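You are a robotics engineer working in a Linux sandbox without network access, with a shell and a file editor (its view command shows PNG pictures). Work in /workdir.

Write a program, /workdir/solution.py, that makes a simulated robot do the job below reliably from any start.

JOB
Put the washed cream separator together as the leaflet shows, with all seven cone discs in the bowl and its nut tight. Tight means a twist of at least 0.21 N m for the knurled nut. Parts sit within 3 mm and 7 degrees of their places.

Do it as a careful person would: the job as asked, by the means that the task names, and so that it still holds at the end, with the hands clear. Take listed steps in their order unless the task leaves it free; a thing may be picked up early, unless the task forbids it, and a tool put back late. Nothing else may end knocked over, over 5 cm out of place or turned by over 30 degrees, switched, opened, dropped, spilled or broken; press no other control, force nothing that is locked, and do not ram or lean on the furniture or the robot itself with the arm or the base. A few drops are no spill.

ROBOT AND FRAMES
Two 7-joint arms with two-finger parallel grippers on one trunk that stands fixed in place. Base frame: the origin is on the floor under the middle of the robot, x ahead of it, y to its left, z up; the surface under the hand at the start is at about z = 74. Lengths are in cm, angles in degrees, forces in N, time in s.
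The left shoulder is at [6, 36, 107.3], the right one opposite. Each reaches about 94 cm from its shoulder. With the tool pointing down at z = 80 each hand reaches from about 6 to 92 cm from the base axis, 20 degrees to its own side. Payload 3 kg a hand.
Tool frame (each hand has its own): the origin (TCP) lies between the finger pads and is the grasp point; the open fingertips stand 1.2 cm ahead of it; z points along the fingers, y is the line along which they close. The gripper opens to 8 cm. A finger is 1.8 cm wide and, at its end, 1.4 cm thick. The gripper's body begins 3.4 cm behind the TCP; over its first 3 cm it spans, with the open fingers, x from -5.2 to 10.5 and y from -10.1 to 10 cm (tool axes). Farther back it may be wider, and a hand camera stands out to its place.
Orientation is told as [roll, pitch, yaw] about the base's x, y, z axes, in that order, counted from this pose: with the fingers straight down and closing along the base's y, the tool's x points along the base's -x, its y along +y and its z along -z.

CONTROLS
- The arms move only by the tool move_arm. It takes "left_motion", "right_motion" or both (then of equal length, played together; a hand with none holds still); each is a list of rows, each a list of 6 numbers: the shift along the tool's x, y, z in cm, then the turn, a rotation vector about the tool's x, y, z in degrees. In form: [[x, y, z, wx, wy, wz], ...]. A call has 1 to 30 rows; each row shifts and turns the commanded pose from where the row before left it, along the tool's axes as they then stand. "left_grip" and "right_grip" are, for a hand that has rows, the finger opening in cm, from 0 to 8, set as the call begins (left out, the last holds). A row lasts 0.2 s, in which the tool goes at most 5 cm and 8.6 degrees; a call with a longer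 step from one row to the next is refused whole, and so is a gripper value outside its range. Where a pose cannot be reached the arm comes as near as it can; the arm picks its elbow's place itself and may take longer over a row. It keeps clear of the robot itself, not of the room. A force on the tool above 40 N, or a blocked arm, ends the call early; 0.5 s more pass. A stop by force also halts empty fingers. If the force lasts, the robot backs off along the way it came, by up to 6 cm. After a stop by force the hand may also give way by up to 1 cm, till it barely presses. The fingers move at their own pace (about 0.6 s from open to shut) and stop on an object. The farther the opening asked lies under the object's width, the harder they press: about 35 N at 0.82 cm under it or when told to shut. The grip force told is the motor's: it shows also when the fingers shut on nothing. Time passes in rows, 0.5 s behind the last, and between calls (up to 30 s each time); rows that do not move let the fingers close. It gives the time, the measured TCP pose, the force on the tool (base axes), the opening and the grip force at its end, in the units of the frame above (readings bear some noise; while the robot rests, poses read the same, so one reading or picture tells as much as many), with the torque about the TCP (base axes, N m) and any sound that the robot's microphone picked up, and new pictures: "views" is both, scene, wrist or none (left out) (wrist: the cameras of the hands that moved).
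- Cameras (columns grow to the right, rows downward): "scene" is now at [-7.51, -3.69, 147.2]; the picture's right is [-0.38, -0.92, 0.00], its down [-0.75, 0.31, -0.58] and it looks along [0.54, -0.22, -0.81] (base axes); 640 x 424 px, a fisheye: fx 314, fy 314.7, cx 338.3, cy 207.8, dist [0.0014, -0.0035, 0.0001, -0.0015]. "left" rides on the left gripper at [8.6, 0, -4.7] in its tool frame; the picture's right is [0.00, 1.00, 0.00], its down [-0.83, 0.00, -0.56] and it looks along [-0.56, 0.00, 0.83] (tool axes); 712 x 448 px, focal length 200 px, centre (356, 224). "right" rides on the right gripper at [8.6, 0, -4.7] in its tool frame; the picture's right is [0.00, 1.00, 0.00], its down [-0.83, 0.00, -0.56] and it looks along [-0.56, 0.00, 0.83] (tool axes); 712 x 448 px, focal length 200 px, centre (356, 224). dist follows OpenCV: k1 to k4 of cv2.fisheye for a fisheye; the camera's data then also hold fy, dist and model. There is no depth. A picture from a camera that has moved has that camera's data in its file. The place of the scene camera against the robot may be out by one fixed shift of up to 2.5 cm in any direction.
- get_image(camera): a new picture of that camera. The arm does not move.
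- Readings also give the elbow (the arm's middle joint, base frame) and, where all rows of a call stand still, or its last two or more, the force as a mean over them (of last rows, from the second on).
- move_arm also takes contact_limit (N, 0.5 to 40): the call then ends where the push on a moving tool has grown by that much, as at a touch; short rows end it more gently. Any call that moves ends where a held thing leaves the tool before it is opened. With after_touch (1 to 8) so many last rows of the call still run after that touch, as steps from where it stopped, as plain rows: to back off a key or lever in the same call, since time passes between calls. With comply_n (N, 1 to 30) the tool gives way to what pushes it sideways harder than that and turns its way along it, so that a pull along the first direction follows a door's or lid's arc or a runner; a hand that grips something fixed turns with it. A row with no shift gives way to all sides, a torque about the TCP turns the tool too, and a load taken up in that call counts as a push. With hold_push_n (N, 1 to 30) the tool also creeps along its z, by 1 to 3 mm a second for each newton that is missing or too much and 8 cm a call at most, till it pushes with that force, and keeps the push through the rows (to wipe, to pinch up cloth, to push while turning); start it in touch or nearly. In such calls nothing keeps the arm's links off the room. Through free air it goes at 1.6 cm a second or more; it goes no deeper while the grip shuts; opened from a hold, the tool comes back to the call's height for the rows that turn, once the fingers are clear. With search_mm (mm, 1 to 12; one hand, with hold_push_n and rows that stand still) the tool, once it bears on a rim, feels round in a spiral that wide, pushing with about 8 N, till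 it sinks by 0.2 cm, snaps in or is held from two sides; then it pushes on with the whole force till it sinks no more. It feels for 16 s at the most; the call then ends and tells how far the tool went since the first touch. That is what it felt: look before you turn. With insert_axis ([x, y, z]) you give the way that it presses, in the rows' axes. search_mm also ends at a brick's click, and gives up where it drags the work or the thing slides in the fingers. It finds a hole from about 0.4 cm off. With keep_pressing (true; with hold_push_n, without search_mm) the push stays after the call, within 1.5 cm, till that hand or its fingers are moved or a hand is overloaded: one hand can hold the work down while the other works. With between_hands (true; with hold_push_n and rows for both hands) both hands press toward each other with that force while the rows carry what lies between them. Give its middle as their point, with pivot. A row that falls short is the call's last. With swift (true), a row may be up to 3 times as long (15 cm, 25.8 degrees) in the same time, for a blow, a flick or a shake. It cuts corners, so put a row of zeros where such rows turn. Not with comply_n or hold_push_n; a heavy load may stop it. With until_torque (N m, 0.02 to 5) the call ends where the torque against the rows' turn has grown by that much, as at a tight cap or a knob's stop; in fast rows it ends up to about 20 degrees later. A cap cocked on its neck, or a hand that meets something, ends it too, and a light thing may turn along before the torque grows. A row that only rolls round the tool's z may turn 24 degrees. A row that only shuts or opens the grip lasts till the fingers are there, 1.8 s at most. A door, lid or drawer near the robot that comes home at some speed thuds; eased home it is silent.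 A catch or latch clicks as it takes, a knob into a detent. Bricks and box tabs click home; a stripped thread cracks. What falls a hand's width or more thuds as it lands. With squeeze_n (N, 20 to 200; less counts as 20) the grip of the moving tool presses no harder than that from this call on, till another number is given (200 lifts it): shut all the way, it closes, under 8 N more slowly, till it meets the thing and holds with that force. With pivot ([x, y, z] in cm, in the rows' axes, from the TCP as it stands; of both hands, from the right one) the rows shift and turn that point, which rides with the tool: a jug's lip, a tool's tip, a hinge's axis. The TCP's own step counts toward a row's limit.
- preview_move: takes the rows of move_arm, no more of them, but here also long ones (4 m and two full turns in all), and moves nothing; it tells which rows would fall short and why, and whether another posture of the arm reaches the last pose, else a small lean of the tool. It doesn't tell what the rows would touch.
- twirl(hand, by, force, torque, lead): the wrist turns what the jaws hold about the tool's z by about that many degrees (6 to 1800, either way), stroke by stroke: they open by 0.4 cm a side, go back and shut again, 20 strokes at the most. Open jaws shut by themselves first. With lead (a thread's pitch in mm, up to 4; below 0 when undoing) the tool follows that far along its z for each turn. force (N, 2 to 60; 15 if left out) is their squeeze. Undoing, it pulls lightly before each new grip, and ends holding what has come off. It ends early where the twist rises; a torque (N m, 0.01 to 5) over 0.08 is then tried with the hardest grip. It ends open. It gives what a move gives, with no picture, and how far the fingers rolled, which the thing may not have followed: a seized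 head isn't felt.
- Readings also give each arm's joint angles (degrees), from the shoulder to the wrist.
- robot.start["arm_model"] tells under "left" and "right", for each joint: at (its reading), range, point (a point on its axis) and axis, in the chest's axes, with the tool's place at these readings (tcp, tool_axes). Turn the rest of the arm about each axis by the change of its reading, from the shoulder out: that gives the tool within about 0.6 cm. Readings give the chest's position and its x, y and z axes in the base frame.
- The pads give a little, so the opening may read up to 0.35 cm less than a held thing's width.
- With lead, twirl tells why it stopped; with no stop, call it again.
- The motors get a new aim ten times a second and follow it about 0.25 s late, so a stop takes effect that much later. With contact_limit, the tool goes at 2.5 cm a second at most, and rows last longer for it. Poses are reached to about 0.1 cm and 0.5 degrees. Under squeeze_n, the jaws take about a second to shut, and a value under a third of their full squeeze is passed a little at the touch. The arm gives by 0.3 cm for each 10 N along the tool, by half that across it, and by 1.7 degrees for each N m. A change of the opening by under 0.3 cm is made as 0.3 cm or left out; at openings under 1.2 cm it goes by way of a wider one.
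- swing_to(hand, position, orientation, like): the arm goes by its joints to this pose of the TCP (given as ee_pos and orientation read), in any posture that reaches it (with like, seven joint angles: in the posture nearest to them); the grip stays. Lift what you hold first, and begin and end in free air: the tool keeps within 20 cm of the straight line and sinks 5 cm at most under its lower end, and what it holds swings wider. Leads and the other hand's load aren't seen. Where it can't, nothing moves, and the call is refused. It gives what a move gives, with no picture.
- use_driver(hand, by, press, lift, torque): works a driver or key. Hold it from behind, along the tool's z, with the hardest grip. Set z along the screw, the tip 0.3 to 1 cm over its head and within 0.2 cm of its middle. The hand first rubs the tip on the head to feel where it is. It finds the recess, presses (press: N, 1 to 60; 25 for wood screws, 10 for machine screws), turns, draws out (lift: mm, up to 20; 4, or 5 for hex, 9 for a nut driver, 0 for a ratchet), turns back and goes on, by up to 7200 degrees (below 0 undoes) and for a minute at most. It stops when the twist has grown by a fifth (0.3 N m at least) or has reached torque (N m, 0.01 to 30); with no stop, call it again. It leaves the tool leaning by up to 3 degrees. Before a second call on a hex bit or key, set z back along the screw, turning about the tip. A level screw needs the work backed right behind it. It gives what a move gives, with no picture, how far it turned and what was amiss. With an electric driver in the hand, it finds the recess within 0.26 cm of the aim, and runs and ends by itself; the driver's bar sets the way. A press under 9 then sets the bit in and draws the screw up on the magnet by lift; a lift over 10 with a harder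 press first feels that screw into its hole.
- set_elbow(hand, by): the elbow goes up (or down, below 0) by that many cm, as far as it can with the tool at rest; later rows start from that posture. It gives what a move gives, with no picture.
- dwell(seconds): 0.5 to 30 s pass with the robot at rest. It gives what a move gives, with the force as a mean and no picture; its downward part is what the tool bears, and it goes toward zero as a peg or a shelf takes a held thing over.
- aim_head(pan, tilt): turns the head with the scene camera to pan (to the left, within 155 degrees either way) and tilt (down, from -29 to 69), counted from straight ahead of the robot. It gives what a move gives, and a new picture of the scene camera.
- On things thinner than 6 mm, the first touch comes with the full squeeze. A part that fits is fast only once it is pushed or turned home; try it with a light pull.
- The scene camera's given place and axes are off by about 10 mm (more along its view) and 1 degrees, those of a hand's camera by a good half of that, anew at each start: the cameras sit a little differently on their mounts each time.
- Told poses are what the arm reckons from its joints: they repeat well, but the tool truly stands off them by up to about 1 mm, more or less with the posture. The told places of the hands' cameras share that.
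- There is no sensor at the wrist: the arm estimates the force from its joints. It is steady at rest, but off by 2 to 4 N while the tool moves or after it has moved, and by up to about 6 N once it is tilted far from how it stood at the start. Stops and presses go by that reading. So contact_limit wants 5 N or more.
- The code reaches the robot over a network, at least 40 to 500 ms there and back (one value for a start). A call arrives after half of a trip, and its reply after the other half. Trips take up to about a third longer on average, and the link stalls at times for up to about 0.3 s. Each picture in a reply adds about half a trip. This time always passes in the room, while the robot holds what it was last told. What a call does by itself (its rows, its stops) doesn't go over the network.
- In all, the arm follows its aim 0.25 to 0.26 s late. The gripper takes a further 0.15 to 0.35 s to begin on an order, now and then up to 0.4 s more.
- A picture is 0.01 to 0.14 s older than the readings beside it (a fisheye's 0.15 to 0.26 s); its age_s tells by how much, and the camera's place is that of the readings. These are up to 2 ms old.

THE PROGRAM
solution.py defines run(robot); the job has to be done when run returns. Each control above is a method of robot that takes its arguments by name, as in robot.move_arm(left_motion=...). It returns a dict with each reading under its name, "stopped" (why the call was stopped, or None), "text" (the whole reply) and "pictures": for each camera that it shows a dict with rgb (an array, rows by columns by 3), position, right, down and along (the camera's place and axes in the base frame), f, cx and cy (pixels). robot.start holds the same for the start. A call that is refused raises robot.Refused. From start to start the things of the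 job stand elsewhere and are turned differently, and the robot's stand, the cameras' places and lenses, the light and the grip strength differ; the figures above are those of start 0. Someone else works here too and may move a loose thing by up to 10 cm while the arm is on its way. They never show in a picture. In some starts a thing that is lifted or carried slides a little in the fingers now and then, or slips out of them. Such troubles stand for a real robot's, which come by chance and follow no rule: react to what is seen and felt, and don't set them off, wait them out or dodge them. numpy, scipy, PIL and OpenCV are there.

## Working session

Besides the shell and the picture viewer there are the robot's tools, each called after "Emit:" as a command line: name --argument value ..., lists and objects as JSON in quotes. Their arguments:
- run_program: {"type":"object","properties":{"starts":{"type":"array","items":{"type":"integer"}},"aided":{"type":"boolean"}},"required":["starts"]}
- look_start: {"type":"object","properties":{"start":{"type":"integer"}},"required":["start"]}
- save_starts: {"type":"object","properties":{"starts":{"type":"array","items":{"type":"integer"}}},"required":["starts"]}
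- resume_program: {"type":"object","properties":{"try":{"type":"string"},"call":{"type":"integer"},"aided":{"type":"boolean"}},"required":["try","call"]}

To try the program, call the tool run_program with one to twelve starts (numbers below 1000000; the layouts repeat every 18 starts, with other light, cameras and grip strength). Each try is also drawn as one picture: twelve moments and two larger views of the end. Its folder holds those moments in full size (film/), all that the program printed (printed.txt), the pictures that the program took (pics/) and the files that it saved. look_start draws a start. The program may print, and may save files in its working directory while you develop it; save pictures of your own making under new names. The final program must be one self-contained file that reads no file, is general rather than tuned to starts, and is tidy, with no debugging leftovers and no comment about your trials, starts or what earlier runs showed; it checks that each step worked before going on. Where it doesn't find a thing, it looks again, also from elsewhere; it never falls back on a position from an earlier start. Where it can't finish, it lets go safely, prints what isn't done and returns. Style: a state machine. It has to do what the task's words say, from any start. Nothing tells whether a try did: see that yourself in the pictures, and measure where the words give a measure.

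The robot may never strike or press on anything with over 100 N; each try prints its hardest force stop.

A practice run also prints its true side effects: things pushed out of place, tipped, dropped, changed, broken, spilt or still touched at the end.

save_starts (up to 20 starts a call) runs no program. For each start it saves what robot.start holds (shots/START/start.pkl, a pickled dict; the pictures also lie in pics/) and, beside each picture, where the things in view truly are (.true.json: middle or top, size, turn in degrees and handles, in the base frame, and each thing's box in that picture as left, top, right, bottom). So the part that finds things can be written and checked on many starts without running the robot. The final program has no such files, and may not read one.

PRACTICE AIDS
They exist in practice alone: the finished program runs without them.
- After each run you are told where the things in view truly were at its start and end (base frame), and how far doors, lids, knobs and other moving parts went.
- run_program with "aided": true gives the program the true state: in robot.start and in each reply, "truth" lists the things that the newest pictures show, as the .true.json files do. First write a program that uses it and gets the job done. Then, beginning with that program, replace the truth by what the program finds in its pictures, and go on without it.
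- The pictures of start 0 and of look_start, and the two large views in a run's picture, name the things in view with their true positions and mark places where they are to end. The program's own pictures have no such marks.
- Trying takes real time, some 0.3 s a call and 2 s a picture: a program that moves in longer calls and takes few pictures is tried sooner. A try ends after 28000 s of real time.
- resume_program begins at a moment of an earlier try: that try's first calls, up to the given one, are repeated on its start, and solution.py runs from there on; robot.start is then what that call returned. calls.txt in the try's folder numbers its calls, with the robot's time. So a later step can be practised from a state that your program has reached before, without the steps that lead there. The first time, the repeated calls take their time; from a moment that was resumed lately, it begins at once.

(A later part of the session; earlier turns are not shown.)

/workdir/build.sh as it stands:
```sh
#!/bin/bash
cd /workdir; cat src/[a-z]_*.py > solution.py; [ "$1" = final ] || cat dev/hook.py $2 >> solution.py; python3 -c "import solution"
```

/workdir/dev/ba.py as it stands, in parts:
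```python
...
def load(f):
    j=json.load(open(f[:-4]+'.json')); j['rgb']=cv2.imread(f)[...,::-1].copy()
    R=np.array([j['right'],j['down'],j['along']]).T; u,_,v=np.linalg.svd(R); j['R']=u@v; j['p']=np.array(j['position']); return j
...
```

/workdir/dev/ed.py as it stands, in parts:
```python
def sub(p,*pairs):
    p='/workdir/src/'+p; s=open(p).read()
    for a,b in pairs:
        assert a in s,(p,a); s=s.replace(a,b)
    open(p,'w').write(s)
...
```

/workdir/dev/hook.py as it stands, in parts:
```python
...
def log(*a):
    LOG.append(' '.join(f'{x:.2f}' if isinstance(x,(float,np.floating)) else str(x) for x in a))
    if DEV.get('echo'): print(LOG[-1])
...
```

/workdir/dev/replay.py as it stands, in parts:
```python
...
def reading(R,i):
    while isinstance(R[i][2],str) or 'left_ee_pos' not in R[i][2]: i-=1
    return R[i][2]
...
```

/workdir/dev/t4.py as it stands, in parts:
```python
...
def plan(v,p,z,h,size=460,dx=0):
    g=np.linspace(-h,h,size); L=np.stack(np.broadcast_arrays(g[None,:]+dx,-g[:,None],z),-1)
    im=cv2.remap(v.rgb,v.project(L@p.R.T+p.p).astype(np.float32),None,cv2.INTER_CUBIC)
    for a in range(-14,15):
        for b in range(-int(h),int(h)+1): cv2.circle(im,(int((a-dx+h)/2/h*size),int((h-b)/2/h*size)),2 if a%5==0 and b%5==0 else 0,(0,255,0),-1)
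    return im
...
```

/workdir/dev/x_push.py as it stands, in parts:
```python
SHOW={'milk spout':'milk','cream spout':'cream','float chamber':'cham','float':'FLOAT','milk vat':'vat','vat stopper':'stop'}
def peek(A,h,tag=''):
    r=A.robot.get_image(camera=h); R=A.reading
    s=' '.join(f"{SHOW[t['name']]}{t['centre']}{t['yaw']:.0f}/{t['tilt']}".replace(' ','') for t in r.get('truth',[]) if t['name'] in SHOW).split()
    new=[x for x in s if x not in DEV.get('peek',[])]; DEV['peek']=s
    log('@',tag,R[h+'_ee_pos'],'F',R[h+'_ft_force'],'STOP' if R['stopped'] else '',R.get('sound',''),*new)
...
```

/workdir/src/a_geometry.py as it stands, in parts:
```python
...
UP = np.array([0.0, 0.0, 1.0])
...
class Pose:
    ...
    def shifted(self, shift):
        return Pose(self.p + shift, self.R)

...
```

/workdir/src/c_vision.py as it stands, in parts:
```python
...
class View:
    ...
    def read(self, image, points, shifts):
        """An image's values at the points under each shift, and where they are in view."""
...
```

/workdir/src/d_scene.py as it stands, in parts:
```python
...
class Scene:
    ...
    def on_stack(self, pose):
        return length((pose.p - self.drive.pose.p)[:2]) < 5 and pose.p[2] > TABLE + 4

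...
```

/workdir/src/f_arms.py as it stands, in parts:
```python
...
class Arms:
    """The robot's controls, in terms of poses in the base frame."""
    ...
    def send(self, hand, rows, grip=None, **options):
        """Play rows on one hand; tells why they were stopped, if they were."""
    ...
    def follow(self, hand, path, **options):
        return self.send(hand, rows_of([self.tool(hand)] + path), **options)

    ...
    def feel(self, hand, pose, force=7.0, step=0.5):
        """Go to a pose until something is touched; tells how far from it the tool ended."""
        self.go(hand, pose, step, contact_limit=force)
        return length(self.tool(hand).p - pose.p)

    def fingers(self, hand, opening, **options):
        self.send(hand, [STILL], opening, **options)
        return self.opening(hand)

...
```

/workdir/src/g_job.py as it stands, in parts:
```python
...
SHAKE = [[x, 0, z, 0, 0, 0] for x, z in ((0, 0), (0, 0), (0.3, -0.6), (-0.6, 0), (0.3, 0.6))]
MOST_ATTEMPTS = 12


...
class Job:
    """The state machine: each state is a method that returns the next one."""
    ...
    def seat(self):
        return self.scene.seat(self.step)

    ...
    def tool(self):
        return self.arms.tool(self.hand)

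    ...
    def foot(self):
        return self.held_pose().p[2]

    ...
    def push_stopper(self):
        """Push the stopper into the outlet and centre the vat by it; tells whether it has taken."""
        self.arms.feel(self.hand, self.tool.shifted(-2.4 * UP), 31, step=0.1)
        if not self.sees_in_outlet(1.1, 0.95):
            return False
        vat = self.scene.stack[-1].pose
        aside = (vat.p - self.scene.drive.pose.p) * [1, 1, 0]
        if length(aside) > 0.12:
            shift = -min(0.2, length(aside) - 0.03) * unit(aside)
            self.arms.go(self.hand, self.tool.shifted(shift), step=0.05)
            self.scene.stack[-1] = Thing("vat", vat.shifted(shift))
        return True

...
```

Emit:
resume_program --try "040_start125" --call 329 --aided true

```text
start 125: the program ran to its end; ended at 773 s after 2 calls; force stops 0; side effects: separator tap is still touched; picture: runs/045_start125/film.png
truly, at the start (base frame, cm): bowl base middle [73.8, 15.2, 78.6], turned 95.0 degrees; rubber ring middle [64.0, 15.7, 76.1], turned -90.0 degrees; cone disc middle [55.2, 33.8, 77.0], turned -92.0 degrees; cone disc middle [55.0, 26.6, 77.0], turned -92.0 degrees; cone disc middle [54.8, 19.5, 77.0], turned -92.0 degrees; cone disc middle [54.6, 12.3, 77.0], turned -92.0 degrees; cone disc middle [47.6, 34.1, 77.0], turned -92.0 degrees; cone disc middle [47.4, 26.9, 77.0], turned -92.0 degrees; cone disc middle [47.2, 19.7, 77.0], turned -92.0 degrees; necked disc middle [47.0, 12.5, 77.4], turned -92.0 degrees; bowl hood middle [83.3, 19.6, 77.0], turned 56.0 degrees; milk spout middle [68.2, -19.0, 76.8], turned -135.0 degrees; cream spout middle [45.4, -19.6, 76.2], turned 27.0 degrees; float chamber middle [44.3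, -39.9, 75.7], turned -129.0 degrees; float middle [44.9, 2.3, 74.8], turned -100.0 degrees; milk vat middle [66.8, -49.5, 77.1], turned 65.0 degrees
truly, at the end (base frame, cm): milk spout middle [54.3, -5.3, 82.7], turned 135.0 degrees; cream spout middle [54.5, -8.9, 87.1], turned -134.0 degrees; float chamber middle [56.2, -7.1, 90.3], turned -124.0 degrees; milk vat middle [56.1, -7.2, 94.4], turned 98.0 degrees; vat stopper middle [56.1, -7.1, 96.0], turned -114.0 degrees; small draining board middle [64.1, 14.6, 75.3], turned -90.0 degrees; separator leaflet middle [91.1, -9.1, 87.3], turned -95.0 degrees; draining board middle [51.1, 23.2, 76.2], turned -92.0 degrees
{'left_ee_pos': [55.95, -7.1, 99.15], 'left_orientation': [-0.1, 0.2, -37.8], 'left_ft_force': [-1.5, 4.0, 26.4], 'left_wrist_torque': [-0.24, 0.43, -0.03], 'left_gripper_width': 1.67, 'left_gripper_force': 26.0} None oints allow a turn about the tool's z of: [200.0, -150.0]
chest position: [-0.05, 0.02, 107.3]
chest axes: [[1.0, 0.0, 0.0006], [0.0, 1.0, -0.0001], [-0.0006, 0.0001, 1.0]]
head pan, tilt: [3.4, 52.0]
@ start [55.97, -7.11, 99.15] F [-1.2, 3.8, 26.4]   milk[54.3,-5.3,82.7]135/0 cream[54.5,-8.9,87.1]-134/0 cham[56.2,-7.1,90.3]-124/0 vat[56.1,-7.2,94.4]98/0 stop[56.1,-7.1,96.0]-114/2
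```

```bash
cd /workdir && cat > dev/x_p1.py <<'E'
def dz(A,h,d,n=1,**k): return A.send(h,[[*map(float,A.tool(h).R.T@(d*UP)),0,0,0]]*n,**k)
def st(A,h): R=A.reading; return f"{R[h+'_ee_pos'][2]:.2f}/{R[h+'_ft_force'][2]:.0f}"+('S' if R['stopped'] else '')
def ch(A,h):
    r=A.robot.get_image(camera=h); out=''
    for t in r['truth']:
        if t['name'] in SHOW:
            v=np.r_[t['centre'],t['yaw']/10,t['tilt']/10]; o=DEV.get(t['name'])
            if o is None or abs(v-o).max()>.15: out+=f" {SHOW[t['name']]}{t['centre']}{t['yaw']:.0f}/{t['tilt']}".replace(', ',','); DEV[t['name']]=v
    return out
def experiment(A,h):
    ch(A,h); s=''
    for i in range(26):
        dz(A,h,-.1); s+=' '+st(A,h)+(ch(A,h) if i%3==2 else '')
        if A.reading[h+'_ft_force'][2]>24 or A.reading['stopped']: break
    print(s); s=''
    for i in range(10):
        dz(A,h,.1,2); s+=' '+st(A,h)
        if A.reading[h+'_ft_force'][2]<5: break
    print(s,ch(A,h)); s=''
    for n in [5]*8+[7]*12:
        dz(A,h,-.2,n); s+=' '+st(A,h); dz(A,h,.2,n); s+=' '+st(A,h)+ch(A,h)
    print(s)
E
./build.sh dev "dev/x_push.py dev/x_p1.py"
```

```text
(no output)
```

Emit:
resume_program --try "040_start125" --call 328 --aided true

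```text
start 125: the program ran to its end; ended at 879 s after 103 calls; force stops 0; side effects: separator tap is still touched; picture: runs/046_start125/film.png
truly, at the start (base frame, cm): bowl base middle [73.8, 15.2, 78.6], turned 95.0 degrees; rubber ring middle [64.0, 15.7, 76.1], turned -90.0 degrees; cone disc middle [55.2, 33.8, 77.0], turned -92.0 degrees; cone disc middle [55.0, 26.6, 77.0], turned -92.0 degrees; cone disc middle [54.8, 19.5, 77.0], turned -92.0 degrees; cone disc middle [54.6, 12.3, 77.0], turned -92.0 degrees; cone disc middle [47.6, 34.1, 77.0], turned -92.0 degrees; cone disc middle [47.4, 26.9, 77.0], turned -92.0 degrees; cone disc middle [47.2, 19.7, 77.0], turned -92.0 degrees; necked disc middle [47.0, 12.5, 77.4], turned -92.0 degrees; bowl hood middle [83.3, 19.6, 77.0], turned 56.0 degrees; milk spout middle [68.2, -19.0, 76.8], turned -135.0 degrees; cream spout middle [45.4, -19.6, 76.2], turned 27.0 degrees; float chamber middle [44.3, -39.9, 75.7], turned -129.0 degrees; float middle [44.9, 2.3, 74.8], turned -100.0 degrees; milk vat middle [66.8, -49.5, 77.1], turned 65.0 degrees
truly, at the end (base frame, cm): milk spout middle [54.2, -5.1, 82.7], turned 135.0 degrees; cream spout middle [54.2, -8.5, 87.1], turned -135.0 degrees; float chamber middle [55.9, -6.8, 90.3], turned -126.0 degrees; milk vat middle [55.8, -6.9, 94.4], turned 98.0 degrees; vat stopper middle [55.9, -7.0, 96.0], turned -114.0 degrees; small draining board middle [64.1, 14.6, 75.3], turned -90.0 degrees; separator leaflet middle [91.1, -9.1, 87.3], turned -95.0 degrees; draining board middle [51.1, 23.2, 76.2], turned -92.0 degrees
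@ start [55.87, -7.06, 100.36] F [1.4, 1.6, 0.5]   milk[54.2,-5.3,82.7]135/0 cream[54.1,-8.9,87.1]-135/0 cham[56.0,-7.1,90.3]-125/0 vat[55.9,-7.0,94.4]98/0 stop[55.9,-7.0,97.2]-114/1
 100.36/3 100.36/5 100.36/7 100.36/9 100.35/11 100.35/12 100.34/14 100.20/13 100.15/13 stop[56.0,-7.1,97.0]-114/1 100.03/13 99.99/12 99.82/13 stop[56.0,-7.1,96.7]-114/1 99.81/13 99.80/15 99.80/17 99.79/19 99.70/19 99.56/19 stop[56.0,-7.1,96.4]-114/1 99.46/19 99.33/19 99.20/18 stop[56.0,-7.1,96.1]-114/1 99.20/19 99.15/21 99.14/23 99.14/25
 99.14/22 99.14/18 99.15/14 99.15/10 99.15/6 99.15/3  milk[54.2,-5.1,82.7]135/0 cream[54.3,-8.5,87.1]-135/0 cham[56.0,-6.7,90.3]-126/0 vat[55.9,-6.8,94.4]98/0 stop[55.9,-6.9,96.0]-114/2
 99.15/23 99.16/3 99.16/23 99.16/3 99.16/23 99.16/3 99.16/23 99.16/3 99.16/23 99.16/3 99.16/23 99.16/3 99.16/23 99.16/3 99.16/23 99.16/3 99.16/31 99.16/3 99.16/31 99.16/3 99.16/31 99.16/4 99.16/31 99.16/3 99.16/30 99.17/3 99.16/31 99.16/3 99.16/31 99.16/3 99.16/30 99.17/3 99.16/30 99.17/3 99.16/30 99.17/3 99.16/31 99.17/3 99.16/31 99.17/3
```

```bash
cd /workdir && python3 - <<'E'
s=open('dev/x_p1.py').read()
open('dev/x_p0.py','w').write(s[:s.index('def experiment')]+'''
def full(A,h,tag=''):
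    R=A.reading; print(tag,R[h+'_ee_pos'],R[h+'_ft_force'],R[h+'_wrist_torque'][:2],*[l for l in R['text'].split('\\n') if not l.startswith(('t:','left','right','chest','head'))],ch(A,h))
''')
E
cat > dev/x_p1.py <<'E'
def experiment(A,h):
    ch(A,h); dz(A,h,-.1,10); full(A,h); dz(A,h,-.1,9); full(A,h)
    for i in range(9):
        dz(A,h,-.07); full(A,h)
    for i in range(6):
        dz(A,h,.1,2); full(A,h,'up')
    A.fingers(h,3.2); peek(A,h,'open')
E
./build.sh dev "dev/x_push.py dev/x_p0.py dev/x_p1.py"
```

```text
(no output)
```

Emit:
resume_program --try "040_start125" --call 328 --aided true

```text
start 125: the program ran to its end; ended at 792 s after 39 calls; force stops 0; side effects: none; picture: runs/047_start125/film.png
truly, at the start (base frame, cm): bowl base middle [73.8, 15.2, 78.6], turned 95.0 degrees; rubber ring middle [64.0, 15.7, 76.1], turned -90.0 degrees; cone disc middle [55.2, 33.8, 77.0], turned -92.0 degrees; cone disc middle [55.0, 26.6, 77.0], turned -92.0 degrees; cone disc middle [54.8, 19.5, 77.0], turned -92.0 degrees; cone disc middle [54.6, 12.3, 77.0], turned -92.0 degrees; cone disc middle [47.6, 34.1, 77.0], turned -92.0 degrees; cone disc middle [47.4, 26.9, 77.0], turned -92.0 degrees; cone disc middle [47.2, 19.7, 77.0], turned -92.0 degrees; necked disc middle [47.0, 12.5, 77.4], turned -92.0 degrees; bowl hood middle [83.3, 19.6, 77.0], turned 56.0 degrees; milk spout middle [68.2, -19.0, 76.8], turned -135.0 degrees; cream spout middle [45.4, -19.6, 76.2], turned 27.0 degrees; float chamber middle [44.3, -39.9, 75.7], turned -129.0 degrees; float middle [44.9, 2.3, 74.8], turned -100.0 degrees; milk vat middle [66.8, -49.5, 77.1], turned 65.0 degrees
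truly, at the end (base frame, cm): milk spout middle [54.2, -5.3, 82.7], turned 135.0 degrees; cream spout middle [54.1, -8.9, 87.1], turned -135.0 degrees; float chamber middle [55.9, -7.1, 90.3], turned -125.0 degrees; milk vat middle [55.8, -7.0, 94.4], turned 98.0 degrees; vat stopper middle [55.8, -7.0, 96.0], turned -114.0 degrees; small draining board middle [64.1, 14.6, 75.3], turned -90.0 degrees; separator leaflet middle [91.1, -9.1, 87.3], turned -95.0 degrees; draining board middle [51.1, 23.2, 76.2], turned -92.0 degrees
@ start [55.87, -7.06, 100.36] F [1.4, 1.6, 0.5]   milk[54.2,-5.3,82.7]135/0 cream[54.1,-8.9,87.1]-135/0 cham[56.0,-7.1,90.3]-125/0 vat[55.9,-7.0,94.4]98/0 stop[55.9,-7.0,97.2]-114/1
 [55.92, -7.13, 100.06] [2.1, 1.4, 12.9] [-0.44, 0.3]  stop[56.0,-7.1,96.9]-114/1
 [56.01, -7.16, 99.51] [0.9, 1.8, 19.6] [-0.33, 0.24]  stop[56.0,-7.1,96.4]-114/2
 [55.97, -7.17, 99.4] [1.6, 1.5, 19.1] [-0.41, 0.15] 
 [55.97, -7.17, 99.4] [1.6, 1.5, 19.2] [-0.42, 0.16] 
 [55.99, -7.13, 99.31] [1.7, 1.2, 19.4] [-0.41, 0.22]  stop[56.0,-7.1,96.2]-114/2
 [55.96, -7.16, 99.23] [1.5, 1.3, 19.5] [-0.41, 0.15] 
 [55.98, -7.16, 99.17] [-0.8, 2.2, 20.8] [-0.46, 0.21]  stop[56.0,-7.1,96.0]-114/2
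 [55.97, -7.15, 99.16] [1.0, 1.6, 21.2] [-0.45, 0.17] 
 [55.96, -7.15, 99.16] [0.8, 1.8, 23.3] [-0.43, 0.16] 
 [55.96, -7.15, 99.16] [0.6, 1.9, 23.4] [-0.44, 0.17] 
 [55.97, -7.15, 99.16] [-2.7, 3.0, 25.9] [-0.44, 0.16] 
up [55.96, -7.15, 99.16] [1.1, 1.5, 21.4] [-0.48, 0.14] 
up [55.97, -7.15, 99.16] [-0.8, 1.9, 17.9] [-0.52, 0.09] 
up [55.96, -7.15, 99.16] [0.2, 1.2, 14.1] [-0.52, 0.08] 
up [55.96, -7.14, 99.16] [1.2, 0.6, 9.8] [-0.58, 0.07] 
up [55.94, -7.11, 99.16] [0.9, 0.8, 6.8] [-0.47, 0.06] 
up [55.9, -7.11, 99.17] [1.7, 1.8, 3.1] [-0.44, 0.04] 
@ open [55.85, -7.13, 99.01] F [1.2, 1.5, -0.5]   cham[55.9,-7.1,90.3]-125/0 vat[55.8,-7.0,94.4]98/0 stop[55.8,-7.0,96.0]-114/2
```

```bash
cd /workdir && cat > dev/x_p1.py <<'E'
def experiment(A,h):
    ch(A,h); dz(A,h,-.1,10); dz(A,h,-.1,9); s=st(A,h)+ch(A,h)
    for i in range(9):
        dz(A,h,-.07); s+=' '+st(A,h)+ch(A,h)
    print(s); s=''
    for n in range(14):
        dz(A,h,.1,12); s+=' '+st(A,h)[-3:]+ch(A,h); dz(A,h,-.1,12); s+=' '+st(A,h)[-3:]+ch(A,h)
    print(s)
    A.fingers(h,3.2); peek(A,h,'open')
    print([t for t in A.robot.get_image(camera='scene')['truth'] if t['name']=='float'])
E
./build.sh dev "dev/x_push.py dev/x_p0.py dev/x_p1.py"
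```

```text
(no output)
```

Emit:
resume_program --try "040_start125" --call 328 --aided true

```text
start 125: the program ran to its end; ended at 879 s after 83 calls; force stops 0; side effects: none; picture: runs/048_start125/film.png
truly, at the start (base frame, cm): bowl base middle [73.8, 15.2, 78.6], turned 95.0 degrees; rubber ring middle [64.0, 15.7, 76.1], turned -90.0 degrees; cone disc middle [55.2, 33.8, 77.0], turned -92.0 degrees; cone disc middle [55.0, 26.6, 77.0], turned -92.0 degrees; cone disc middle [54.8, 19.5, 77.0], turned -92.0 degrees; cone disc middle [54.6, 12.3, 77.0], turned -92.0 degrees; cone disc middle [47.6, 34.1, 77.0], turned -92.0 degrees; cone disc middle [47.4, 26.9, 77.0], turned -92.0 degrees; cone disc middle [47.2, 19.7, 77.0], turned -92.0 degrees; necked disc middle [47.0, 12.5, 77.4], turned -92.0 degrees; bowl hood middle [83.3, 19.6, 77.0], turned 56.0 degrees; milk spout middle [68.2, -19.0, 76.8], turned -135.0 degrees; cream spout middle [45.4, -19.6, 76.2], turned 27.0 degrees; float chamber middle [44.3, -39.9, 75.7], turned -129.0 degrees; float middle [44.9, 2.3, 74.8], turned -100.0 degrees; milk vat middle [66.8, -49.5, 77.1], turned 65.0 degrees
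truly, at the end (base frame, cm): milk spout middle [54.2, -5.3, 82.7], turned 135.0 degrees; cream spout middle [54.1, -8.9, 87.1], turned -135.0 degrees; float chamber middle [55.9, -7.1, 90.3], turned -125.0 degrees; milk vat middle [55.9, -6.9, 94.4], turned 98.0 degrees; vat stopper middle [56.0, -7.0, 96.0], turned -114.0 degrees; small draining board middle [64.1, 14.6, 75.3], turned -90.0 degrees; separator leaflet middle [91.1, -9.1, 87.3], turned -95.0 degrees; draining board middle [51.1, 23.2, 76.2], turned -92.0 degrees
@ start [55.87, -7.06, 100.36] F [1.4, 1.6, 0.5]   milk[54.2,-5.3,82.7]135/0 cream[54.1,-8.9,87.1]-135/0 cham[56.0,-7.1,90.3]-125/0 vat[55.9,-7.0,94.4]98/0 stop[55.9,-7.0,97.2]-114/1
99.51/20 stop[56.0,-7.1,96.3]-114/2 99.38/20 99.38/20 99.31/20 99.24/20 stop[56.0,-7.1,96.1]-114/2 99.17/21 99.16/22 99.16/24 99.16/24 99.16/26
 6/3 /28 5/4 stop[55.8,-7.0,96.0]-114/2 /27 5/4 /28 5/3 /27 6/4 /27 6/3 /28 6/4 /28 6/4 /27 6/3 /28 6/6 /27 6/6 /27 6/4 /27 6/4 /28 6/4 /27
@ open [55.96, -7.12, 99.14] F [1.3, 1.9, 0.5]   cham[55.9,-7.1,90.3]-125/0 vat[55.9,-6.9,94.4]98/0 stop[56.0,-7.0,96.0]-114/2
[]
```

```bash
cd /workdir; for f in runs/042_*/log.txt runs/03[58]_*/log.txt; do grep -A40 'STEP [0-9]* stopper' $f | grep '  foot' | tail -1 | awk '{printf "%s ",$2}'; done; echo; python3 - <<'E'
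import glob,pickle
for f in sorted(glob.glob('/workdir/runs/042*/rec.pkl')+glob.glob('/workdir/runs/03[058]*/rec.pkl')):
    R=pickle.load(open(f,'rb'))
    for i,(n,k,r) in enumerate(R):
        if k.get('contact_limit',0)==31:
            h='left' if 'left_motion' in k else 'right'; p=next(R[j][2] for j in range(i-1,0,-1) if R[j][0]=='move_arm')
            print(f"{p[h+'_ee_pos'][2]-r[h+'_ee_pos'][2]:.2f}/{'S' if r['stopped'] else round(r[h+'_ft_force'][2])}",end=' ')
E
sed -n 88,135p src/d_scene.py; sed -n 186,200p src/d_scene.py; sed -n 333,352p src/d_scene.py; cat dev/ed.py
```

```text
0.07 0.05 0.06 0.02 0.10 0.00 -0.00 0.04 0.01 0.05 0.03 0.04 0.06 0.08 0.15 -0.11 0.05 0.03 0.06 -0.01 0.03 0.03 0.03 0.10 0.08 -0.08 -0.01 0.04 0.10 -0.03 0.05 0.01 
1.18/22 1.21/20 0.91/S 1.20/25 1.21/27 1.21/23 1.14/22 1.16/26 1.20/28 1.21/19 0.58/31 0.88/S 1.27/28 0.93/21 1.11/23 1.22/20 0.87/29 1.18/21 1.12/19 1.17/20 1.47/21 1.18/23 1.48/29 1.19/25 1.35/22 1.24/23 0.32/S 1.21/19 1.24/24 1.20/22 1.19/28 1.21/25 1.22/19 0.90/25 1.19/25 1.17/21 1.20/21 1.22/27 1.20/S 1.22/24 0.65/S 1.23/23 1.20/S     best = None
    for poses, shifts, margin in (([thing.pose], NO_SHIFT, 0), ([thing.pose], down, 0.05),
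                                  (swung, NO_SHIFT, 0.05), (swung, anywhere, 0.12)):
        pose = best_pose(views, thing.kind, poses, shifts, scenery)
        found = fitted(views, Thing(thing.kind, pose, (0.1, 0.1, 0.04, 1, 2, 1), tool),
                       (4, 3, 2, 1.5), scenery)
        if not best or found.score > max(SEEN, best.score + margin):
            best = found
    return best


def refit_seated(views, thing, scenery):
    """A thing on the stack, where it may have stuck above its seat."""
    play = 0.3 if thing.kind == "float" else 0.03
    shifts = np.vstack([lattice(span(3 * play, 0.2), span(3 * play, 0.2), np.arange(-0.6, 4, 0.08)),
                        lattice(*[span(0.36 * (thing.kind in CASINGS), 0.06)] * 2, [0])])
    pose = best_pose(views, thing.kind, [thing.pose], shifts, scenery)
    if thing.kind in SPOUT_YAW:
        pose = best_yaw(views, Thing(thing.kind, pose), span(60, 2)).pose
    return fitted(views, Thing(thing.kind, pose, (play, play, 0.3, 3, 3, 3)), (3, 2, 1.5, 1.5),
                  scenery)


def fit_anyhow(views, kind, middle, scenery):
    """A thing of a kind that lies near a point in any attitude."""
    shape = SHAPES[kind]
    half = 0.9 + 0.15 * max(2 * shape.radius, shape.height)
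    coarse, fine = (lattice(*[span(reach, reach / count)] * 3)
                    for reach, count in ((half, 5), (half / 5, 2)))
    hits = []
    for R in tilted(range(0, 91 if kind in REVERSIBLE else 181, 15)):
        pose = Pose(middle - R[:, 2] * shape.height / 2, R)
        pose = pose.shifted(max(0, TABLE - shape.lowest(pose)[2]) * UP)
        shifts = coarse[shape.lowest(pose)[2] + coarse[:, 2] > TABLE - 0.5]
        scores = likeness(views, shape, pose, shifts, scenery, 70)
        hits.append((scores.max(), pose.shifted(shifts[scores.argmax()])))
    found = []
    for _, pose in sorted(hits, key=lambda hit: -hit[0])[:8] + hits[:1]:
        for reaches in ((6, 4, 4, 3, 2), (3, 2, 1.5)):
            pose = best_pose(views, kind, [pose], fine, scenery)
            frame = Pose(pose(shape.height / 2 * UP))
            thing = fitted(views, Thing(kind, pose, (1, 1, 1, 9, 9, 9), frame), reaches, scenery)
            if kind in SPOUT_YAW:
                thing = best_yaw(views, thing, span(180, 4))
            pose = thing.pose
        found.append(thing)
    upright = max(found, key=lambda thing: thing.score - (thing.pose.tilt > 10))
    level = Pose(upright.middle - shape.height / 2 * UP, spin(upright.pose.yaw))
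        fixed = self.boards + self.pegs + self.furniture
        return fixed + [row for thing in things for row in columns_of(thing)]

    def seat(self, step):
        """Where the part of a step belongs: on its carrier, as near the axis as the play allows."""
        kind, height = STEPS[step]
        drive = self.drive.pose
        carriers = [drive] + [thing.pose for thing in self.stack if thing.kind in CASINGS]
        aside = (carriers[-1].p - drive.p) * [1, 1, 0]
        play = 0 if kind == "stopper" else min(0.09, length(aside))
        return Pose(drive.p + aside - play * unit(aside) + height * UP,
                    spin(drive.yaw + SPOUT_YAW.get(kind, 0)))

    def at_step(self, step, without):
        """The scene as it will be when a later step begins."""
            self.loose = [refit(nearest_views(views, thing.pose.p), thing, 0.5, self.others(thing))
                          for thing in self.loose]

    def register(self, view):
        """Correct a view for the arm's small errors, by the drive and what stands on it."""
        marks = [self.drive] + [t for t in self.stack if t.kind not in ("ring", "disc", "float")]
        view.drift = Offset([0.05, 0.05, 0.015, 0.03, 0.03, 0.03])
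        scenery = [thing for thing in self.things if thing not in marks]
        adjust([view], marks, (2.5, 2, 1.5), scenery, [view.drift])

    def refit_top(self, view):
        """Measure where the stack's top part stands within its play; tells whether it is there."""
        top = self.stack[-1]
        found = refit([view], top, 0.6, self.others(top))
        if found.score > SEEN:
            self.stack[-1] = Thing(top.kind, Pose(found.pose.at_height(top.pose.p[2]).p))
        return found.score > SEEN / 2

    def place_boards(self):
        """Place the draining boards with their pegs and rails, by the parts that rest on them."""
def sub(p,*pairs):
    p='/workdir/src/'+p; s=open(p).read()
    for a,b in pairs:
        assert a in s,(p,a); s=s.replace(a,b)
    open(p,'w').write(s)
def cut(p,a,b,new):
    p='/workdir/src/'+p; s=open(p).read(); i=s.index(a); j=s.index(b,i) if b else len(s); open(p,'w').write(s[:i]+new+s[j:])
```

```bash
cd /workdir && python3 - <<'E'
exec(open('dev/ed.py').read())
sub('g_job.py',('''MOST_ATTEMPTS = 12
''','''# The stopper's stroke, as heights aimed at over its seat: the arm's give makes the force.
STROKE = np.array([1.2, 0.8, 0.4, 0, -0.4, -0.7, -0.95, -1.15, -1.25, -1.25, -0.75, -0.25])
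MOST_ATTEMPTS = 12
'''),('''        """Push the stopper into the outlet and centre the vat by it; tells whether it has taken."""
        self.arms.feel(self.hand, self.tool.shifted(-2.4 * UP), 31, step=0.1)
''','''        """Push the stopper in briefly and centre the vat by it; tells whether it has taken."""
        drops = np.minimum(0, self.seat.p[2] + STROKE - self.foot())
        path = [self.tool.shifted(drop * UP) for drop in drops]
        self.arms.follow(self.hand, path, contact_limit=31)
'''))
E
cat > dev/x_p2.py <<'E'
_release=Job.release
def _r(J):
    if J.part.kind=='stopper' and J.scene.on_stack(J.plan.goal) and not DEV.get('cycled'):
        DEV['cycled']=1; A,h=J.arms,J.hand; Arms.send=_send; rng=np.random.default_rng(1); off=np.zeros(3); R=A.tool(h).R
        rows=lambda ds:[[*map(float,R.T@(d*UP)),0,0,0] for d in ds]
        def state():
            return {SHOW[t['name']]:np.r_[t['centre'],t['yaw']/12,t['tilt']/10] for t in A.robot.get_image(camera=h)['truth'] if t['name'] in SHOW}
        out=[]; s=state()
        for i in range(54):
            if i%6==0 and i:
                new=np.r_[rng.uniform(-.3,.3,2),0]; A.send(h,[[*map(float,R.T@(new-off)/3),0,0,0]]*3); off=new; s=state()
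            kind=('slow','fast','hold')[i%3]
            A.send(h,rows({'slow':[-.07]*14+[.07]*14,'fast':[-.4,-.3,-.2,-.1,0,.5,.5],'hold':[-.4,-.3,-.2,-.1]+[0]*22+[.5,.5]}[kind]))
            n=state(); d={k:abs(n[k]-s[k]).max().round(2) for k in n if k in s}; s=n
            log('cycle',i,kind,'#%d'%(len(REC)-1),off[:2],st(A,h),*[f'{k}{v}' for k,v in d.items() if v>0])
            if max(d.values())>.15: out.append(f"{i}{kind}:"+','.join(f'{k}{v}' for k,v in d.items() if v>.15))
            if A.reading['stopped']: out.append('STOPPED'); break
        print(*out)
    return _release(J)
Job.release=_r
E
./build.sh dev "dev/x_push.py dev/x_p0.py dev/x_p2.py"
```

```text
(no output)
```

Emit:
run_program --starts '[125,15,11,131,112,113,114,116]' --aided true

```text
start 125: the program ran to its end; ended at 630 s after 310 calls; force stops 0; side effects: none; picture: runs/049_start125/film.png
truly, at the start (base frame, cm): bowl base middle [73.8, 15.2, 78.6], turned 95.0 degrees; rubber ring middle [64.0, 15.7, 76.1], turned -90.0 degrees; cone disc middle [55.2, 33.8, 77.0], turned -92.0 degrees; cone disc middle [55.0, 26.6, 77.0], turned -92.0 degrees; cone disc middle [54.8, 19.5, 77.0], turned -92.0 degrees; cone disc middle [54.6, 12.3, 77.0], turned -92.0 degrees; cone disc middle [47.6, 34.1, 77.0], turned -92.0 degrees; cone disc middle [47.4, 26.9, 77.0], turned -92.0 degrees; cone disc middle [47.2, 19.7, 77.0], turned -92.0 degrees; necked disc middle [47.0, 12.5, 77.4], turned -92.0 degrees; bowl hood middle [83.3, 19.6, 77.0], turned 56.0 degrees; milk spout middle [68.2, -19.0, 76.8], turned -135.0 degrees; cream spout middle [45.4, -19.6, 76.2], turned 27.0 degrees; float chamber middle [44.3, -39.9, 75.7], turned -129.0 degrees; float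 middle [44.9, 2.3, 74.8], turned -100.0 degrees; milk vat middle [66.8, -49.5, 77.1], turned 65.0 degrees
truly, at the end (base frame, cm): rubber ring middle [64.0, 15.7, 76.1], turned -90.0 degrees; cone disc middle [55.2, 33.8, 77.0], turned -92.0 degrees; cone disc middle [55.0, 26.6, 77.0], turned -92.0 degrees; cone disc middle [54.8, 19.5, 77.0], turned -92.0 degrees; cone disc middle [54.6, 12.3, 77.0], turned -92.0 degrees; cone disc middle [47.6, 34.1, 77.0], turned -92.0 degrees; cone disc middle [47.4, 26.9, 77.0], turned -92.0 degrees; cone disc middle [47.2, 19.7, 77.0], turned -92.0 degrees; necked disc middle [47.0, 12.5, 77.4], turned -92.0 degrees; bowl hood middle [83.3, 19.6, 77.0], turned 56.0 degrees; milk spout middle [54.2, -5.3, 82.7], turned 135.0 degrees; cream spout middle [54.2, -8.8, 87.1], turned -134.0 degrees; float chamber middle [55.9, -7.0, 90.3], turned -126.0 degrees; milk vat middle [55.8, -6.9, 94.4], turned 99.0 degrees; vat stopper middle [55.8, -7.0, 96.0], turned -114.0 degrees; knurled nut middle [73.9, -4.5, 74.6], turned -110.0 degrees

The separator is put together, but its nut was not felt tight.
MB 288 real 1681 cpu 63 set_by>_r#42 lower>_r#60 lower>_r#77 lower>_r#94 lower>_r#108 lower>_r#125 lower>_r#145 lower>_r#178

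start 15: the program ran to its end; ended at 566 s after 292 calls; force stops 0; side effects: none; picture: runs/049_start15/film.png
truly, at the start (base frame, cm): bowl base middle [66.3, -2.8, 78.6], turned 75.0 degrees; rubber ring middle [58.9, 7.4, 76.1], turned -90.0 degrees; cone disc middle [41.5, 23.2, 77.0], turned -70.0 degrees; cone disc middle [43.9, 16.5, 77.0], turned -70.0 degrees; cone disc middle [46.4, 9.7, 77.0], turned -70.0 degrees; cone disc middle [48.8, 2.9, 77.0], turned -70.0 degrees; cone disc middle [34.3, 20.7, 77.0], turned -70.0 degrees; cone disc middle [36.8, 13.9, 77.0], turned -70.0 degrees; cone disc middle [39.2, 7.1, 77.0], turned -70.0 degrees; necked disc middle [41.6, 0.3, 77.4], turned -70.0 degrees; bowl hood middle [76.5, 21.4, 77.0], turned 67.0 degrees; milk spout middle [55.6, -40.8, 76.8], turned -165.0 degrees; cream spout middle [39.1, -37.6, 76.2], turned -86.0 degrees; float chamber middle [40.4, -62.3, 75.7], turned 76.0 degrees; float middle [35.4, -9.0, 74.8], turned 130.0 degrees; milk vat middle [64.1, -61.8, 77.1], turned -22.0 degrees
truly, at the end (base frame, cm): bowl base middle [51.0, -17.0, 84.6], turned 88.0 degrees; rubber ring middle [58.9, 7.4, 76.1], turned -90.0 degrees; cone disc middle [41.5, 23.2, 77.0], turned -70.0 degrees; cone disc middle [43.9, 16.5, 77.0], turned -70.0 degrees; cone disc middle [46.4, 9.7, 77.0], turned -70.0 degrees; cone disc middle [48.8, 2.9, 77.0], turned -70.0 degrees; cone disc middle [34.3, 20.7, 77.0], turned -70.0 degrees; cone disc middle [36.8, 13.9, 77.0], turned -70.0 degrees; cone disc middle [39.2, 7.1, 77.0], turned -70.0 degrees; necked disc middle [41.6, 0.3, 77.4], turned -70.0 degrees; bowl hood middle [76.5, 21.4, 77.0], turned 67.0 degrees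; milk spout middle [49.1, -15.3, 82.7], turned 136.0 degrees; cream spout middle [49.0, -18.7, 87.1], turned -134.0 degrees; float chamber middle [50.7, -17.0, 90.3], turned 164.0 degrees; milk vat middle [50.8, -17.1, 94.4], turned 31.0 degrees; vat stopper middle [51.0, -17.0, 96.1], turned -113.0 degrees
17hold:FLOAT0.2 41hold:cream0.2,cham0.2,FLOAT0.3 53hold:cream0.3,cham0.2,FLOAT0.17
The separator is put together, but its nut was not felt tight.
MB 281 real 1787 cpu 56 lower>_r#51 lower>_r#68 lower>_r#84 lower>_r#98 lower>_r#115 lower>_r#132 lower>_r#160

start 11: the program ran to its end; ended at 668 s after 319 calls; force stops 0; side effects: none; picture: runs/049_start11/film.png
truly, at the start (base frame, cm): bowl base middle [74.5, 10.5, 78.7], turned -148.0 degrees; rubber ring middle [74.7, 23.8, 76.1], turned -95.0 degrees; cone disc middle [61.7, 41.9, 77.0], turned -98.0 degrees; cone disc middle [60.7, 34.7, 77.0], turned -98.0 degrees; cone disc middle [59.8, 27.6, 77.0], turned -98.0 degrees; cone disc middle [58.8, 20.5, 77.0], turned -98.0 degrees; cone disc middle [54.2, 42.9, 77.0], turned -98.0 degrees; cone disc middle [53.2, 35.8, 77.0], turned -98.0 degrees; cone disc middle [52.2, 28.6, 77.0], turned -98.0 degrees; necked disc middle [51.2, 21.5, 77.4], turned -98.0 degrees; bowl hood middle [82.5, 41.9, 77.0], turned 151.0 degrees; milk spout middle [83.4, -5.0, 76.8], turned 85.0 degrees; cream spout middle [62.7, -19.2, 76.2], turned -144.0 degrees; float chamber middle [52.7, -44.0, 75.7], turned 124.0 degrees; float middle [53.8, 1.8, 74.8], turned 15.0 degrees; milk vat middle [74.7, -45.2, 77.1], turned -168.0 degrees
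truly, at the end (base frame, cm): rubber ring middle [74.7, 23.8, 76.1], turned -95.0 degrees; cone disc middle [61.7, 41.9, 77.0], turned -98.0 degrees; cone disc middle [60.7, 34.7, 77.0], turned -98.0 degrees; cone disc middle [59.8, 27.6, 77.0], turned -98.0 degrees; cone disc middle [58.8, 20.5, 77.0], turned -98.0 degrees; cone disc middle [54.2, 42.9, 77.0], turned -98.0 degrees; cone disc middle [53.2, 35.8, 77.0], turned -98.0 degrees; cone disc middle [52.2, 28.6, 77.0], turned -98.0 degrees; necked disc middle [51.2, 21.5, 77.4], turned -98.0 degrees; bowl hood middle [82.5, 41.9, 77.0], turned 151.0 degrees; milk spout middle [64.3, 4.8, 82.7], turned 135.0 degrees; cream spout middle [64.3, 1.4, 87.1], turned -134.0 degrees; float chamber middle [65.9, 3.2, 90.3], turned 109.0 degrees; milk vat middle [65.8, 3.2, 94.4], turned -115.0 degrees; vat stopper middle [65.8, 3.1, 96.0], turned -114.0 degrees; knurled nut middle [52.4, 13.5, 74.6], turned 28.0 degrees

The separator is put together, but its nut was not felt tight.
MB 282 real 2010 cpu 61 set_by>_r#41 lower>_r#77 lower>_r#93 lower>_r#110 lower>_r#124 lower>_r#141 lower>_r#158 lower>_r#187

start 131: the program ran to its end; ended at 656 s after 319 calls; force stops 0; side effects: none; picture: runs/049_start131/film.png
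truly, at the start (base frame, cm): bowl base middle [83.5, 7.4, 78.6], turned -4.0 degrees; rubber ring middle [74.2, 21.7, 76.1], turned -89.0 degrees; cone disc middle [61.6, 33.2, 77.0], turned -87.0 degrees; cone disc middle [62.0, 26.1, 77.0], turned -87.0 degrees; cone disc middle [62.4, 18.9, 77.0], turned -87.0 degrees; cone disc middle [62.8, 11.7, 77.0], turned -87.0 degrees; cone disc middle [54.0, 32.8, 77.0], turned -87.0 degrees; cone disc middle [54.4, 25.6, 77.0], turned -87.0 degrees; cone disc middle [54.8, 18.4, 77.0], turned -87.0 degrees; necked disc middle [55.2, 11.3, 77.4], turned -87.0 degrees; bowl hood middle [83.0, 41.9, 77.0], turned -72.0 degrees; milk spout middle [77.5, -13.3, 76.8], turned -107.0 degrees; cream spout middle [59.2, -26.1, 76.2], turned 81.0 degrees; float chamber middle [55.9, -42.9, 75.7], turned 74.0 degrees; float middle [47.8, -25.7, 74.8], turned 161.0 degrees; milk vat middle [75.0, -34.8, 77.1], turned -3.0 degrees
truly, at the end (base frame, cm): rubber ring middle [74.1, 21.7, 76.1], turned -89.0 degrees; cone disc middle [61.6, 33.2, 77.0], turned -87.0 degrees; cone disc middle [62.0, 26.1, 77.0], turned -87.0 degrees; cone disc middle [62.4, 18.9, 77.0], turned -87.0 degrees; cone disc middle [62.8, 11.7, 77.0], turned -87.0 degrees; cone disc middle [54.0, 32.8, 77.0], turned -87.0 degrees; cone disc middle [54.4, 25.6, 77.0], turned -87.0 degrees; cone disc middle [54.8, 18.4, 77.0], turned -87.0 degrees; necked disc middle [55.2, 11.3, 77.4], turned -87.0 degrees; bowl hood middle [83.0, 41.9, 77.0], turned -72.0 degrees; milk spout middle [64.2, -0.3, 82.7], turned 135.0 degrees; cream spout middle [64.0, -3.8, 87.1], turned -135.0 degrees; float chamber middle [65.8, -2.1, 90.3], turned 33.0 degrees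; milk vat middle [65.7, -2.1, 94.4], turned 26.0 degrees; vat stopper middle [65.7, -2.1, 96.0], turned -111.0 degrees; knurled nut middle [52.5, -12.5, 74.6], turned -95.0 degrees

The separator is put together, but its nut was not felt tight.
MB 282 real 2225 cpu 58 lower>_r#49 lower>_r#66 lower>_r#82 lower>_r#96 carry>lost#108 lost>find#110 judge>choose#128 lower>_r#141 lower>_r#158 lower>_r#187

start 112: the program ran to its end; ended at 622 s after 323 calls; force stops 0; side effects: none; picture: runs/049_start112/film.png
truly, at the start (base frame, cm): bowl base middle [89.2, 16.4, 78.6], turned 88.0 degrees; rubber ring middle [78.7, 11.3, 76.1], turned -93.0 degrees; cone disc middle [63.3, 27.2, 77.0], turned -86.0 degrees; cone disc middle [63.8, 20.0, 77.0], turned -86.0 degrees; cone disc middle [64.3, 12.8, 77.0], turned -86.0 degrees; cone disc middle [64.8, 5.7, 77.0], turned -86.0 degrees; cone disc middle [55.7, 26.7, 77.0], turned -86.0 degrees; cone disc middle [56.2, 19.5, 77.0], turned -86.0 degrees; cone disc middle [56.7, 12.3, 77.0], turned -86.0 degrees; necked disc middle [57.2, 5.2, 77.4], turned -86.0 degrees; bowl hood middle [81.7, 30.7, 77.0], turned 152.0 degrees; milk spout middle [75.4, -25.4, 76.8], turned -92.0 degrees; cream spout middle [59.9, -33.1, 76.2], turned -71.0 degrees; float chamber middle [62.2, -60.7, 75.7], turned -135.0 degrees; float middle [78.0, -12.8, 74.8], turned 82.0 degrees; milk vat middle [83.7, -48.0, 77.1], turned 178.0 degrees
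truly, at the end (base frame, cm): rubber ring middle [78.7, 11.3, 76.1], turned -93.0 degrees; cone disc middle [63.3, 27.2, 77.0], turned -86.0 degrees; cone disc middle [63.8, 20.0, 77.0], turned -86.0 degrees; cone disc middle [64.3, 12.8, 77.0], turned -86.0 degrees; cone disc middle [64.8, 5.7, 77.0], turned -86.0 degrees; cone disc middle [55.7, 26.7, 77.0], turned -86.0 degrees; cone disc middle [56.2, 19.5, 77.0], turned -86.0 degrees; cone disc middle [56.7, 12.3, 77.0], turned -86.0 degrees; necked disc middle [57.2, 5.2, 77.4], turned -86.0 degrees; bowl hood middle [81.7, 30.7, 77.0], turned 152.0 degrees; milk spout middle [64.3, -10.2, 82.7], turned 135.0 degrees; cream spout middle [64.3, -13.6, 87.1], turned -135.0 degrees; float chamber middle [66.0, -11.9, 90.3], turned -61.0 degrees; milk vat middle [66.0, -11.9, 94.4], turned -101.0 degrees; vat stopper middle [66.2, -12.0, 96.1], turned -116.0 degrees; knurled nut middle [51.4, -10.1, 74.6], turned -179.0 degrees

The separator is put together, but its nut was not felt tight.
MB 281 real 1945 cpu 60 lower>_r#48 lower>_r#65 lower>_r#81 carry>lost#93 lost>find#95 judge>choose#113 lower>_r#123 lower>_r#140 lower>_r#161 lower>_r#194

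start 113: the program ran to its end; ended at 1199 s after 695 calls; force stops 0; side effects: none; picture: runs/049_start113/film.png
truly, at the start (base frame, cm): bowl base middle [83.5, 7.4, 78.6], turned -4.0 degrees; rubber ring middle [74.2, 21.7, 76.1], turned -89.0 degrees; cone disc middle [61.6, 33.2, 77.0], turned -87.0 degrees; cone disc middle [62.0, 26.1, 77.0], turned -87.0 degrees; cone disc middle [62.4, 18.9, 77.0], turned -87.0 degrees; cone disc middle [62.8, 11.7, 77.0], turned -87.0 degrees; cone disc middle [54.0, 32.8, 77.0], turned -87.0 degrees; cone disc middle [54.4, 25.6, 77.0], turned -87.0 degrees; cone disc middle [54.8, 18.4, 77.0], turned -87.0 degrees; necked disc middle [55.2, 11.3, 77.4], turned -87.0 degrees; bowl hood middle [83.0, 41.9, 77.0], turned -72.0 degrees; milk spout middle [77.5, -13.3, 76.8], turned -107.0 degrees; cream spout middle [59.2, -26.1, 76.2], turned 81.0 degrees; float chamber middle [55.9, -42.9, 75.7], turned 74.0 degrees; float middle [47.8, -25.7, 74.8], turned 161.0 degrees; milk vat middle [75.0, -34.8, 77.1], turned -3.0 degrees
truly, at the end (base frame, cm): rubber ring middle [74.4, 21.0, 76.1], turned -90.0 degrees; cone disc middle [61.6, 33.2, 77.0], turned -87.0 degrees; cone disc middle [62.0, 26.1, 77.0], turned -87.0 degrees; cone disc middle [62.4, 18.9, 77.0], turned -87.0 degrees; cone disc middle [62.8, 11.7, 77.0], turned -87.0 degrees; cone disc middle [54.0, 32.8, 77.0], turned -87.0 degrees; cone disc middle [54.4, 25.6, 77.0], turned -87.0 degrees; cone disc middle [54.8, 18.4, 77.0], turned -87.0 degrees; necked disc middle [55.2, 11.3, 77.4], turned -87.0 degrees; bowl hood middle [83.0, 41.9, 77.0], turned -72.0 degrees; milk spout middle [64.9, -1.4, 83.3], turned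 141.0 degrees; cream spout middle [66.1, -5.8, 86.9], turned -122.0 degrees; float chamber middle [68.0, -4.3, 90.2], turned 57.0 degrees; float middle [68.5, -5.0, 90.5], turned 156.0 degrees; milk vat middle [66.0, -2.1, 95.2], turned -7.0 degrees; vat stopper middle [66.1, -2.1, 96.8], turned -146.0 degrees
2hold:milk1.1,cream1.9,cham2.2,FLOAT2.7,vat0.9
Stopped: the stopper would not go into its place. Not done: stopper.
MB 282 real 2358 cpu 133 lower>_r#48 lower>_r#65 lower>_r#82 lower>_r#96 lower>_r#113 lower>_r#130 lower>_r#161 check>find#295 judge>choose#314 lower>_r#338 check>find#347 judge>choose#366 lower>put_down#390 put_down>carry#391 set_by>_r#425 approach>find#430 judge>choose#457 lower>_r#473 check>find#482 judge>press#501 press>check#506 check>find#513 judge>press#531 press>check#536 check>find#543 judge>press#561 press>check#566 check>find#573

start 114: the program ran to its end; ended at 638 s after 326 calls; force stops 0; side effects: none; picture: runs/049_start114/film.png
truly, at the start (base frame, cm): bowl base middle [87.8, 4.2, 78.6], turned -47.0 degrees; rubber ring middle [81.1, 28.7, 76.1], turned -91.0 degrees; cone disc middle [66.3, 37.5, 77.0], turned -80.0 degrees; cone disc middle [67.5, 30.5, 77.0], turned -80.0 degrees; cone disc middle [68.8, 23.4, 77.0], turned -80.0 degrees; cone disc middle [70.1, 16.3, 77.0], turned -80.0 degrees; cone disc middle [58.8, 36.2, 77.0], turned -80.0 degrees; cone disc middle [60.1, 29.1, 77.0], turned -80.0 degrees; cone disc middle [61.3, 22.0, 77.0], turned -80.0 degrees; necked disc middle [62.6, 14.9, 77.4], turned -80.0 degrees; bowl hood middle [90.9, 52.9, 77.0], turned 61.0 degrees; milk spout middle [77.8, -13.6, 76.8], turned -142.0 degrees; cream spout middle [59.4, -4.0, 76.2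], turned 91.0 degrees; float chamber middle [64.6, -41.0, 75.7], turned -178.0 degrees; float middle [59.5, -22.2, 74.8], turned -152.0 degrees; milk vat middle [84.2, -36.0, 77.1], turned 100.0 degrees
truly, at the end (base frame, cm): rubber ring middle [81.1, 28.7, 76.1], turned -91.0 degrees; cone disc middle [66.3, 37.5, 77.0], turned -80.0 degrees; cone disc middle [67.5, 30.5, 77.0], turned -80.0 degrees; cone disc middle [68.8, 23.4, 77.0], turned -80.0 degrees; cone disc middle [70.1, 16.3, 77.0], turned -80.0 degrees; cone disc middle [58.8, 36.2, 77.0], turned -80.0 degrees; cone disc middle [60.1, 29.1, 77.0], turned -80.0 degrees; cone disc middle [61.3, 22.0, 77.0], turned -80.0 degrees; necked disc middle [62.6, 14.9, 77.4], turned -80.0 degrees; bowl hood middle [90.9, 52.9, 77.0], turned 61.0 degrees; milk spout middle [69.3, 4.8, 82.7], turned 135.0 degrees; cream spout middle [69.2, 1.4, 87.1], turned -135.0 degrees; float chamber middle [70.9, 3.2, 90.3], turned 115.0 degrees; milk vat middle [70.7, 3.2, 94.4], turned 140.0 degrees; vat stopper middle [70.7, 3.2, 96.0], turned -121.0 degrees; knurled nut middle [53.5, 7.4, 74.6], turned 100.0 degrees

The separator is put together, but its nut was not felt tight.
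MB 281 real 1770 cpu 56 set_by>_r#42 lower>_r#78 lower>_r#95 lower>_r#111 lower>_r#125 lower>_r#142 lower>_r#159 lower>_r#194

start 116: the program ran to its end; ended at 622 s after 310 calls; force stops 0; side effects: none; picture: runs/049_start116/film.png
truly, at the start (base frame, cm): bowl base middle [89.7, 26.2, 78.6], turned 70.0 degrees; rubber ring middle [77.3, 22.7, 76.1], turned -106.0 degrees; cone disc middle [62.3, 36.6, 77.0], turned -92.0 degrees; cone disc middle [62.1, 29.4, 77.0], turned -92.0 degrees; cone disc middle [61.8, 22.2, 77.0], turned -92.0 degrees; cone disc middle [61.6, 15.0, 77.0], turned -92.0 degrees; cone disc middle [54.8, 36.9, 77.0], turned -92.0 degrees; cone disc middle [54.5, 29.7, 77.0], turned -92.0 degrees; cone disc middle [54.2, 22.5, 77.0], turned -92.0 degrees; necked disc middle [54.0, 15.3, 77.4], turned -92.0 degrees; bowl hood middle [87.5, 1.6, 77.0], turned -84.0 degrees; milk spout middle [75.9, -16.6, 76.8], turned 95.0 degrees; cream spout middle [58.4, -16.5, 76.2], turned -76.0 degrees; float chamber middle [61.1, -38.5, 75.7], turned -9.0 degrees; float middle [61.0, -2.4, 74.8], turned -133.0 degrees; milk vat middle [93.9, -36.2, 77.1], turned 162.0 degrees
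truly, at the end (base frame, cm): rubber ring middle [77.3, 22.7, 76.1], turned -106.0 degrees; cone disc middle [62.3, 36.6, 77.0], turned -92.0 degrees; cone disc middle [62.1, 29.4, 77.0], turned -92.0 degrees; cone disc middle [61.8, 22.2, 77.0], turned -92.0 degrees; cone disc middle [61.6, 15.0, 77.0], turned -92.0 degrees; cone disc middle [54.8, 36.9, 77.0], turned -92.0 degrees; cone disc middle [54.5, 29.7, 77.0], turned -92.0 degrees; cone disc middle [54.2, 22.5, 77.0], turned -92.0 degrees; necked disc middle [54.0, 15.3, 77.4], turned -92.0 degrees; bowl hood middle [87.5, 1.6, 77.0], turned -84.0 degrees; milk spout middle [69.2, -0.2, 82.7], turned 135.0 degrees; cream spout middle [69.1, -3.6, 87.1], turned -136.0 degrees; float chamber middle [70.9, -1.9, 90.3], turned -63.0 degrees; milk vat middle [70.9, -1.9, 94.4], turned 130.0 degrees; vat stopper middle [71.1, -2.0, 96.0], turned -128.0 degrees; knurled nut middle [53.9, 2.5, 74.6], turned 38.0 degrees
26hold:cream0.2,FLOAT0.2,vat0.2 36slow:cream0.2,FLOAT0.2 42slow:cream0.2,FLOAT0.2
The separator is put together, but its nut was not felt tight.
MB 282 real 1889 cpu 56 lower>_r#65 lower>_r#82 lower>_r#101 lower>_r#115 lower>_r#132 lower>_r#149 lower>_r#178
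```

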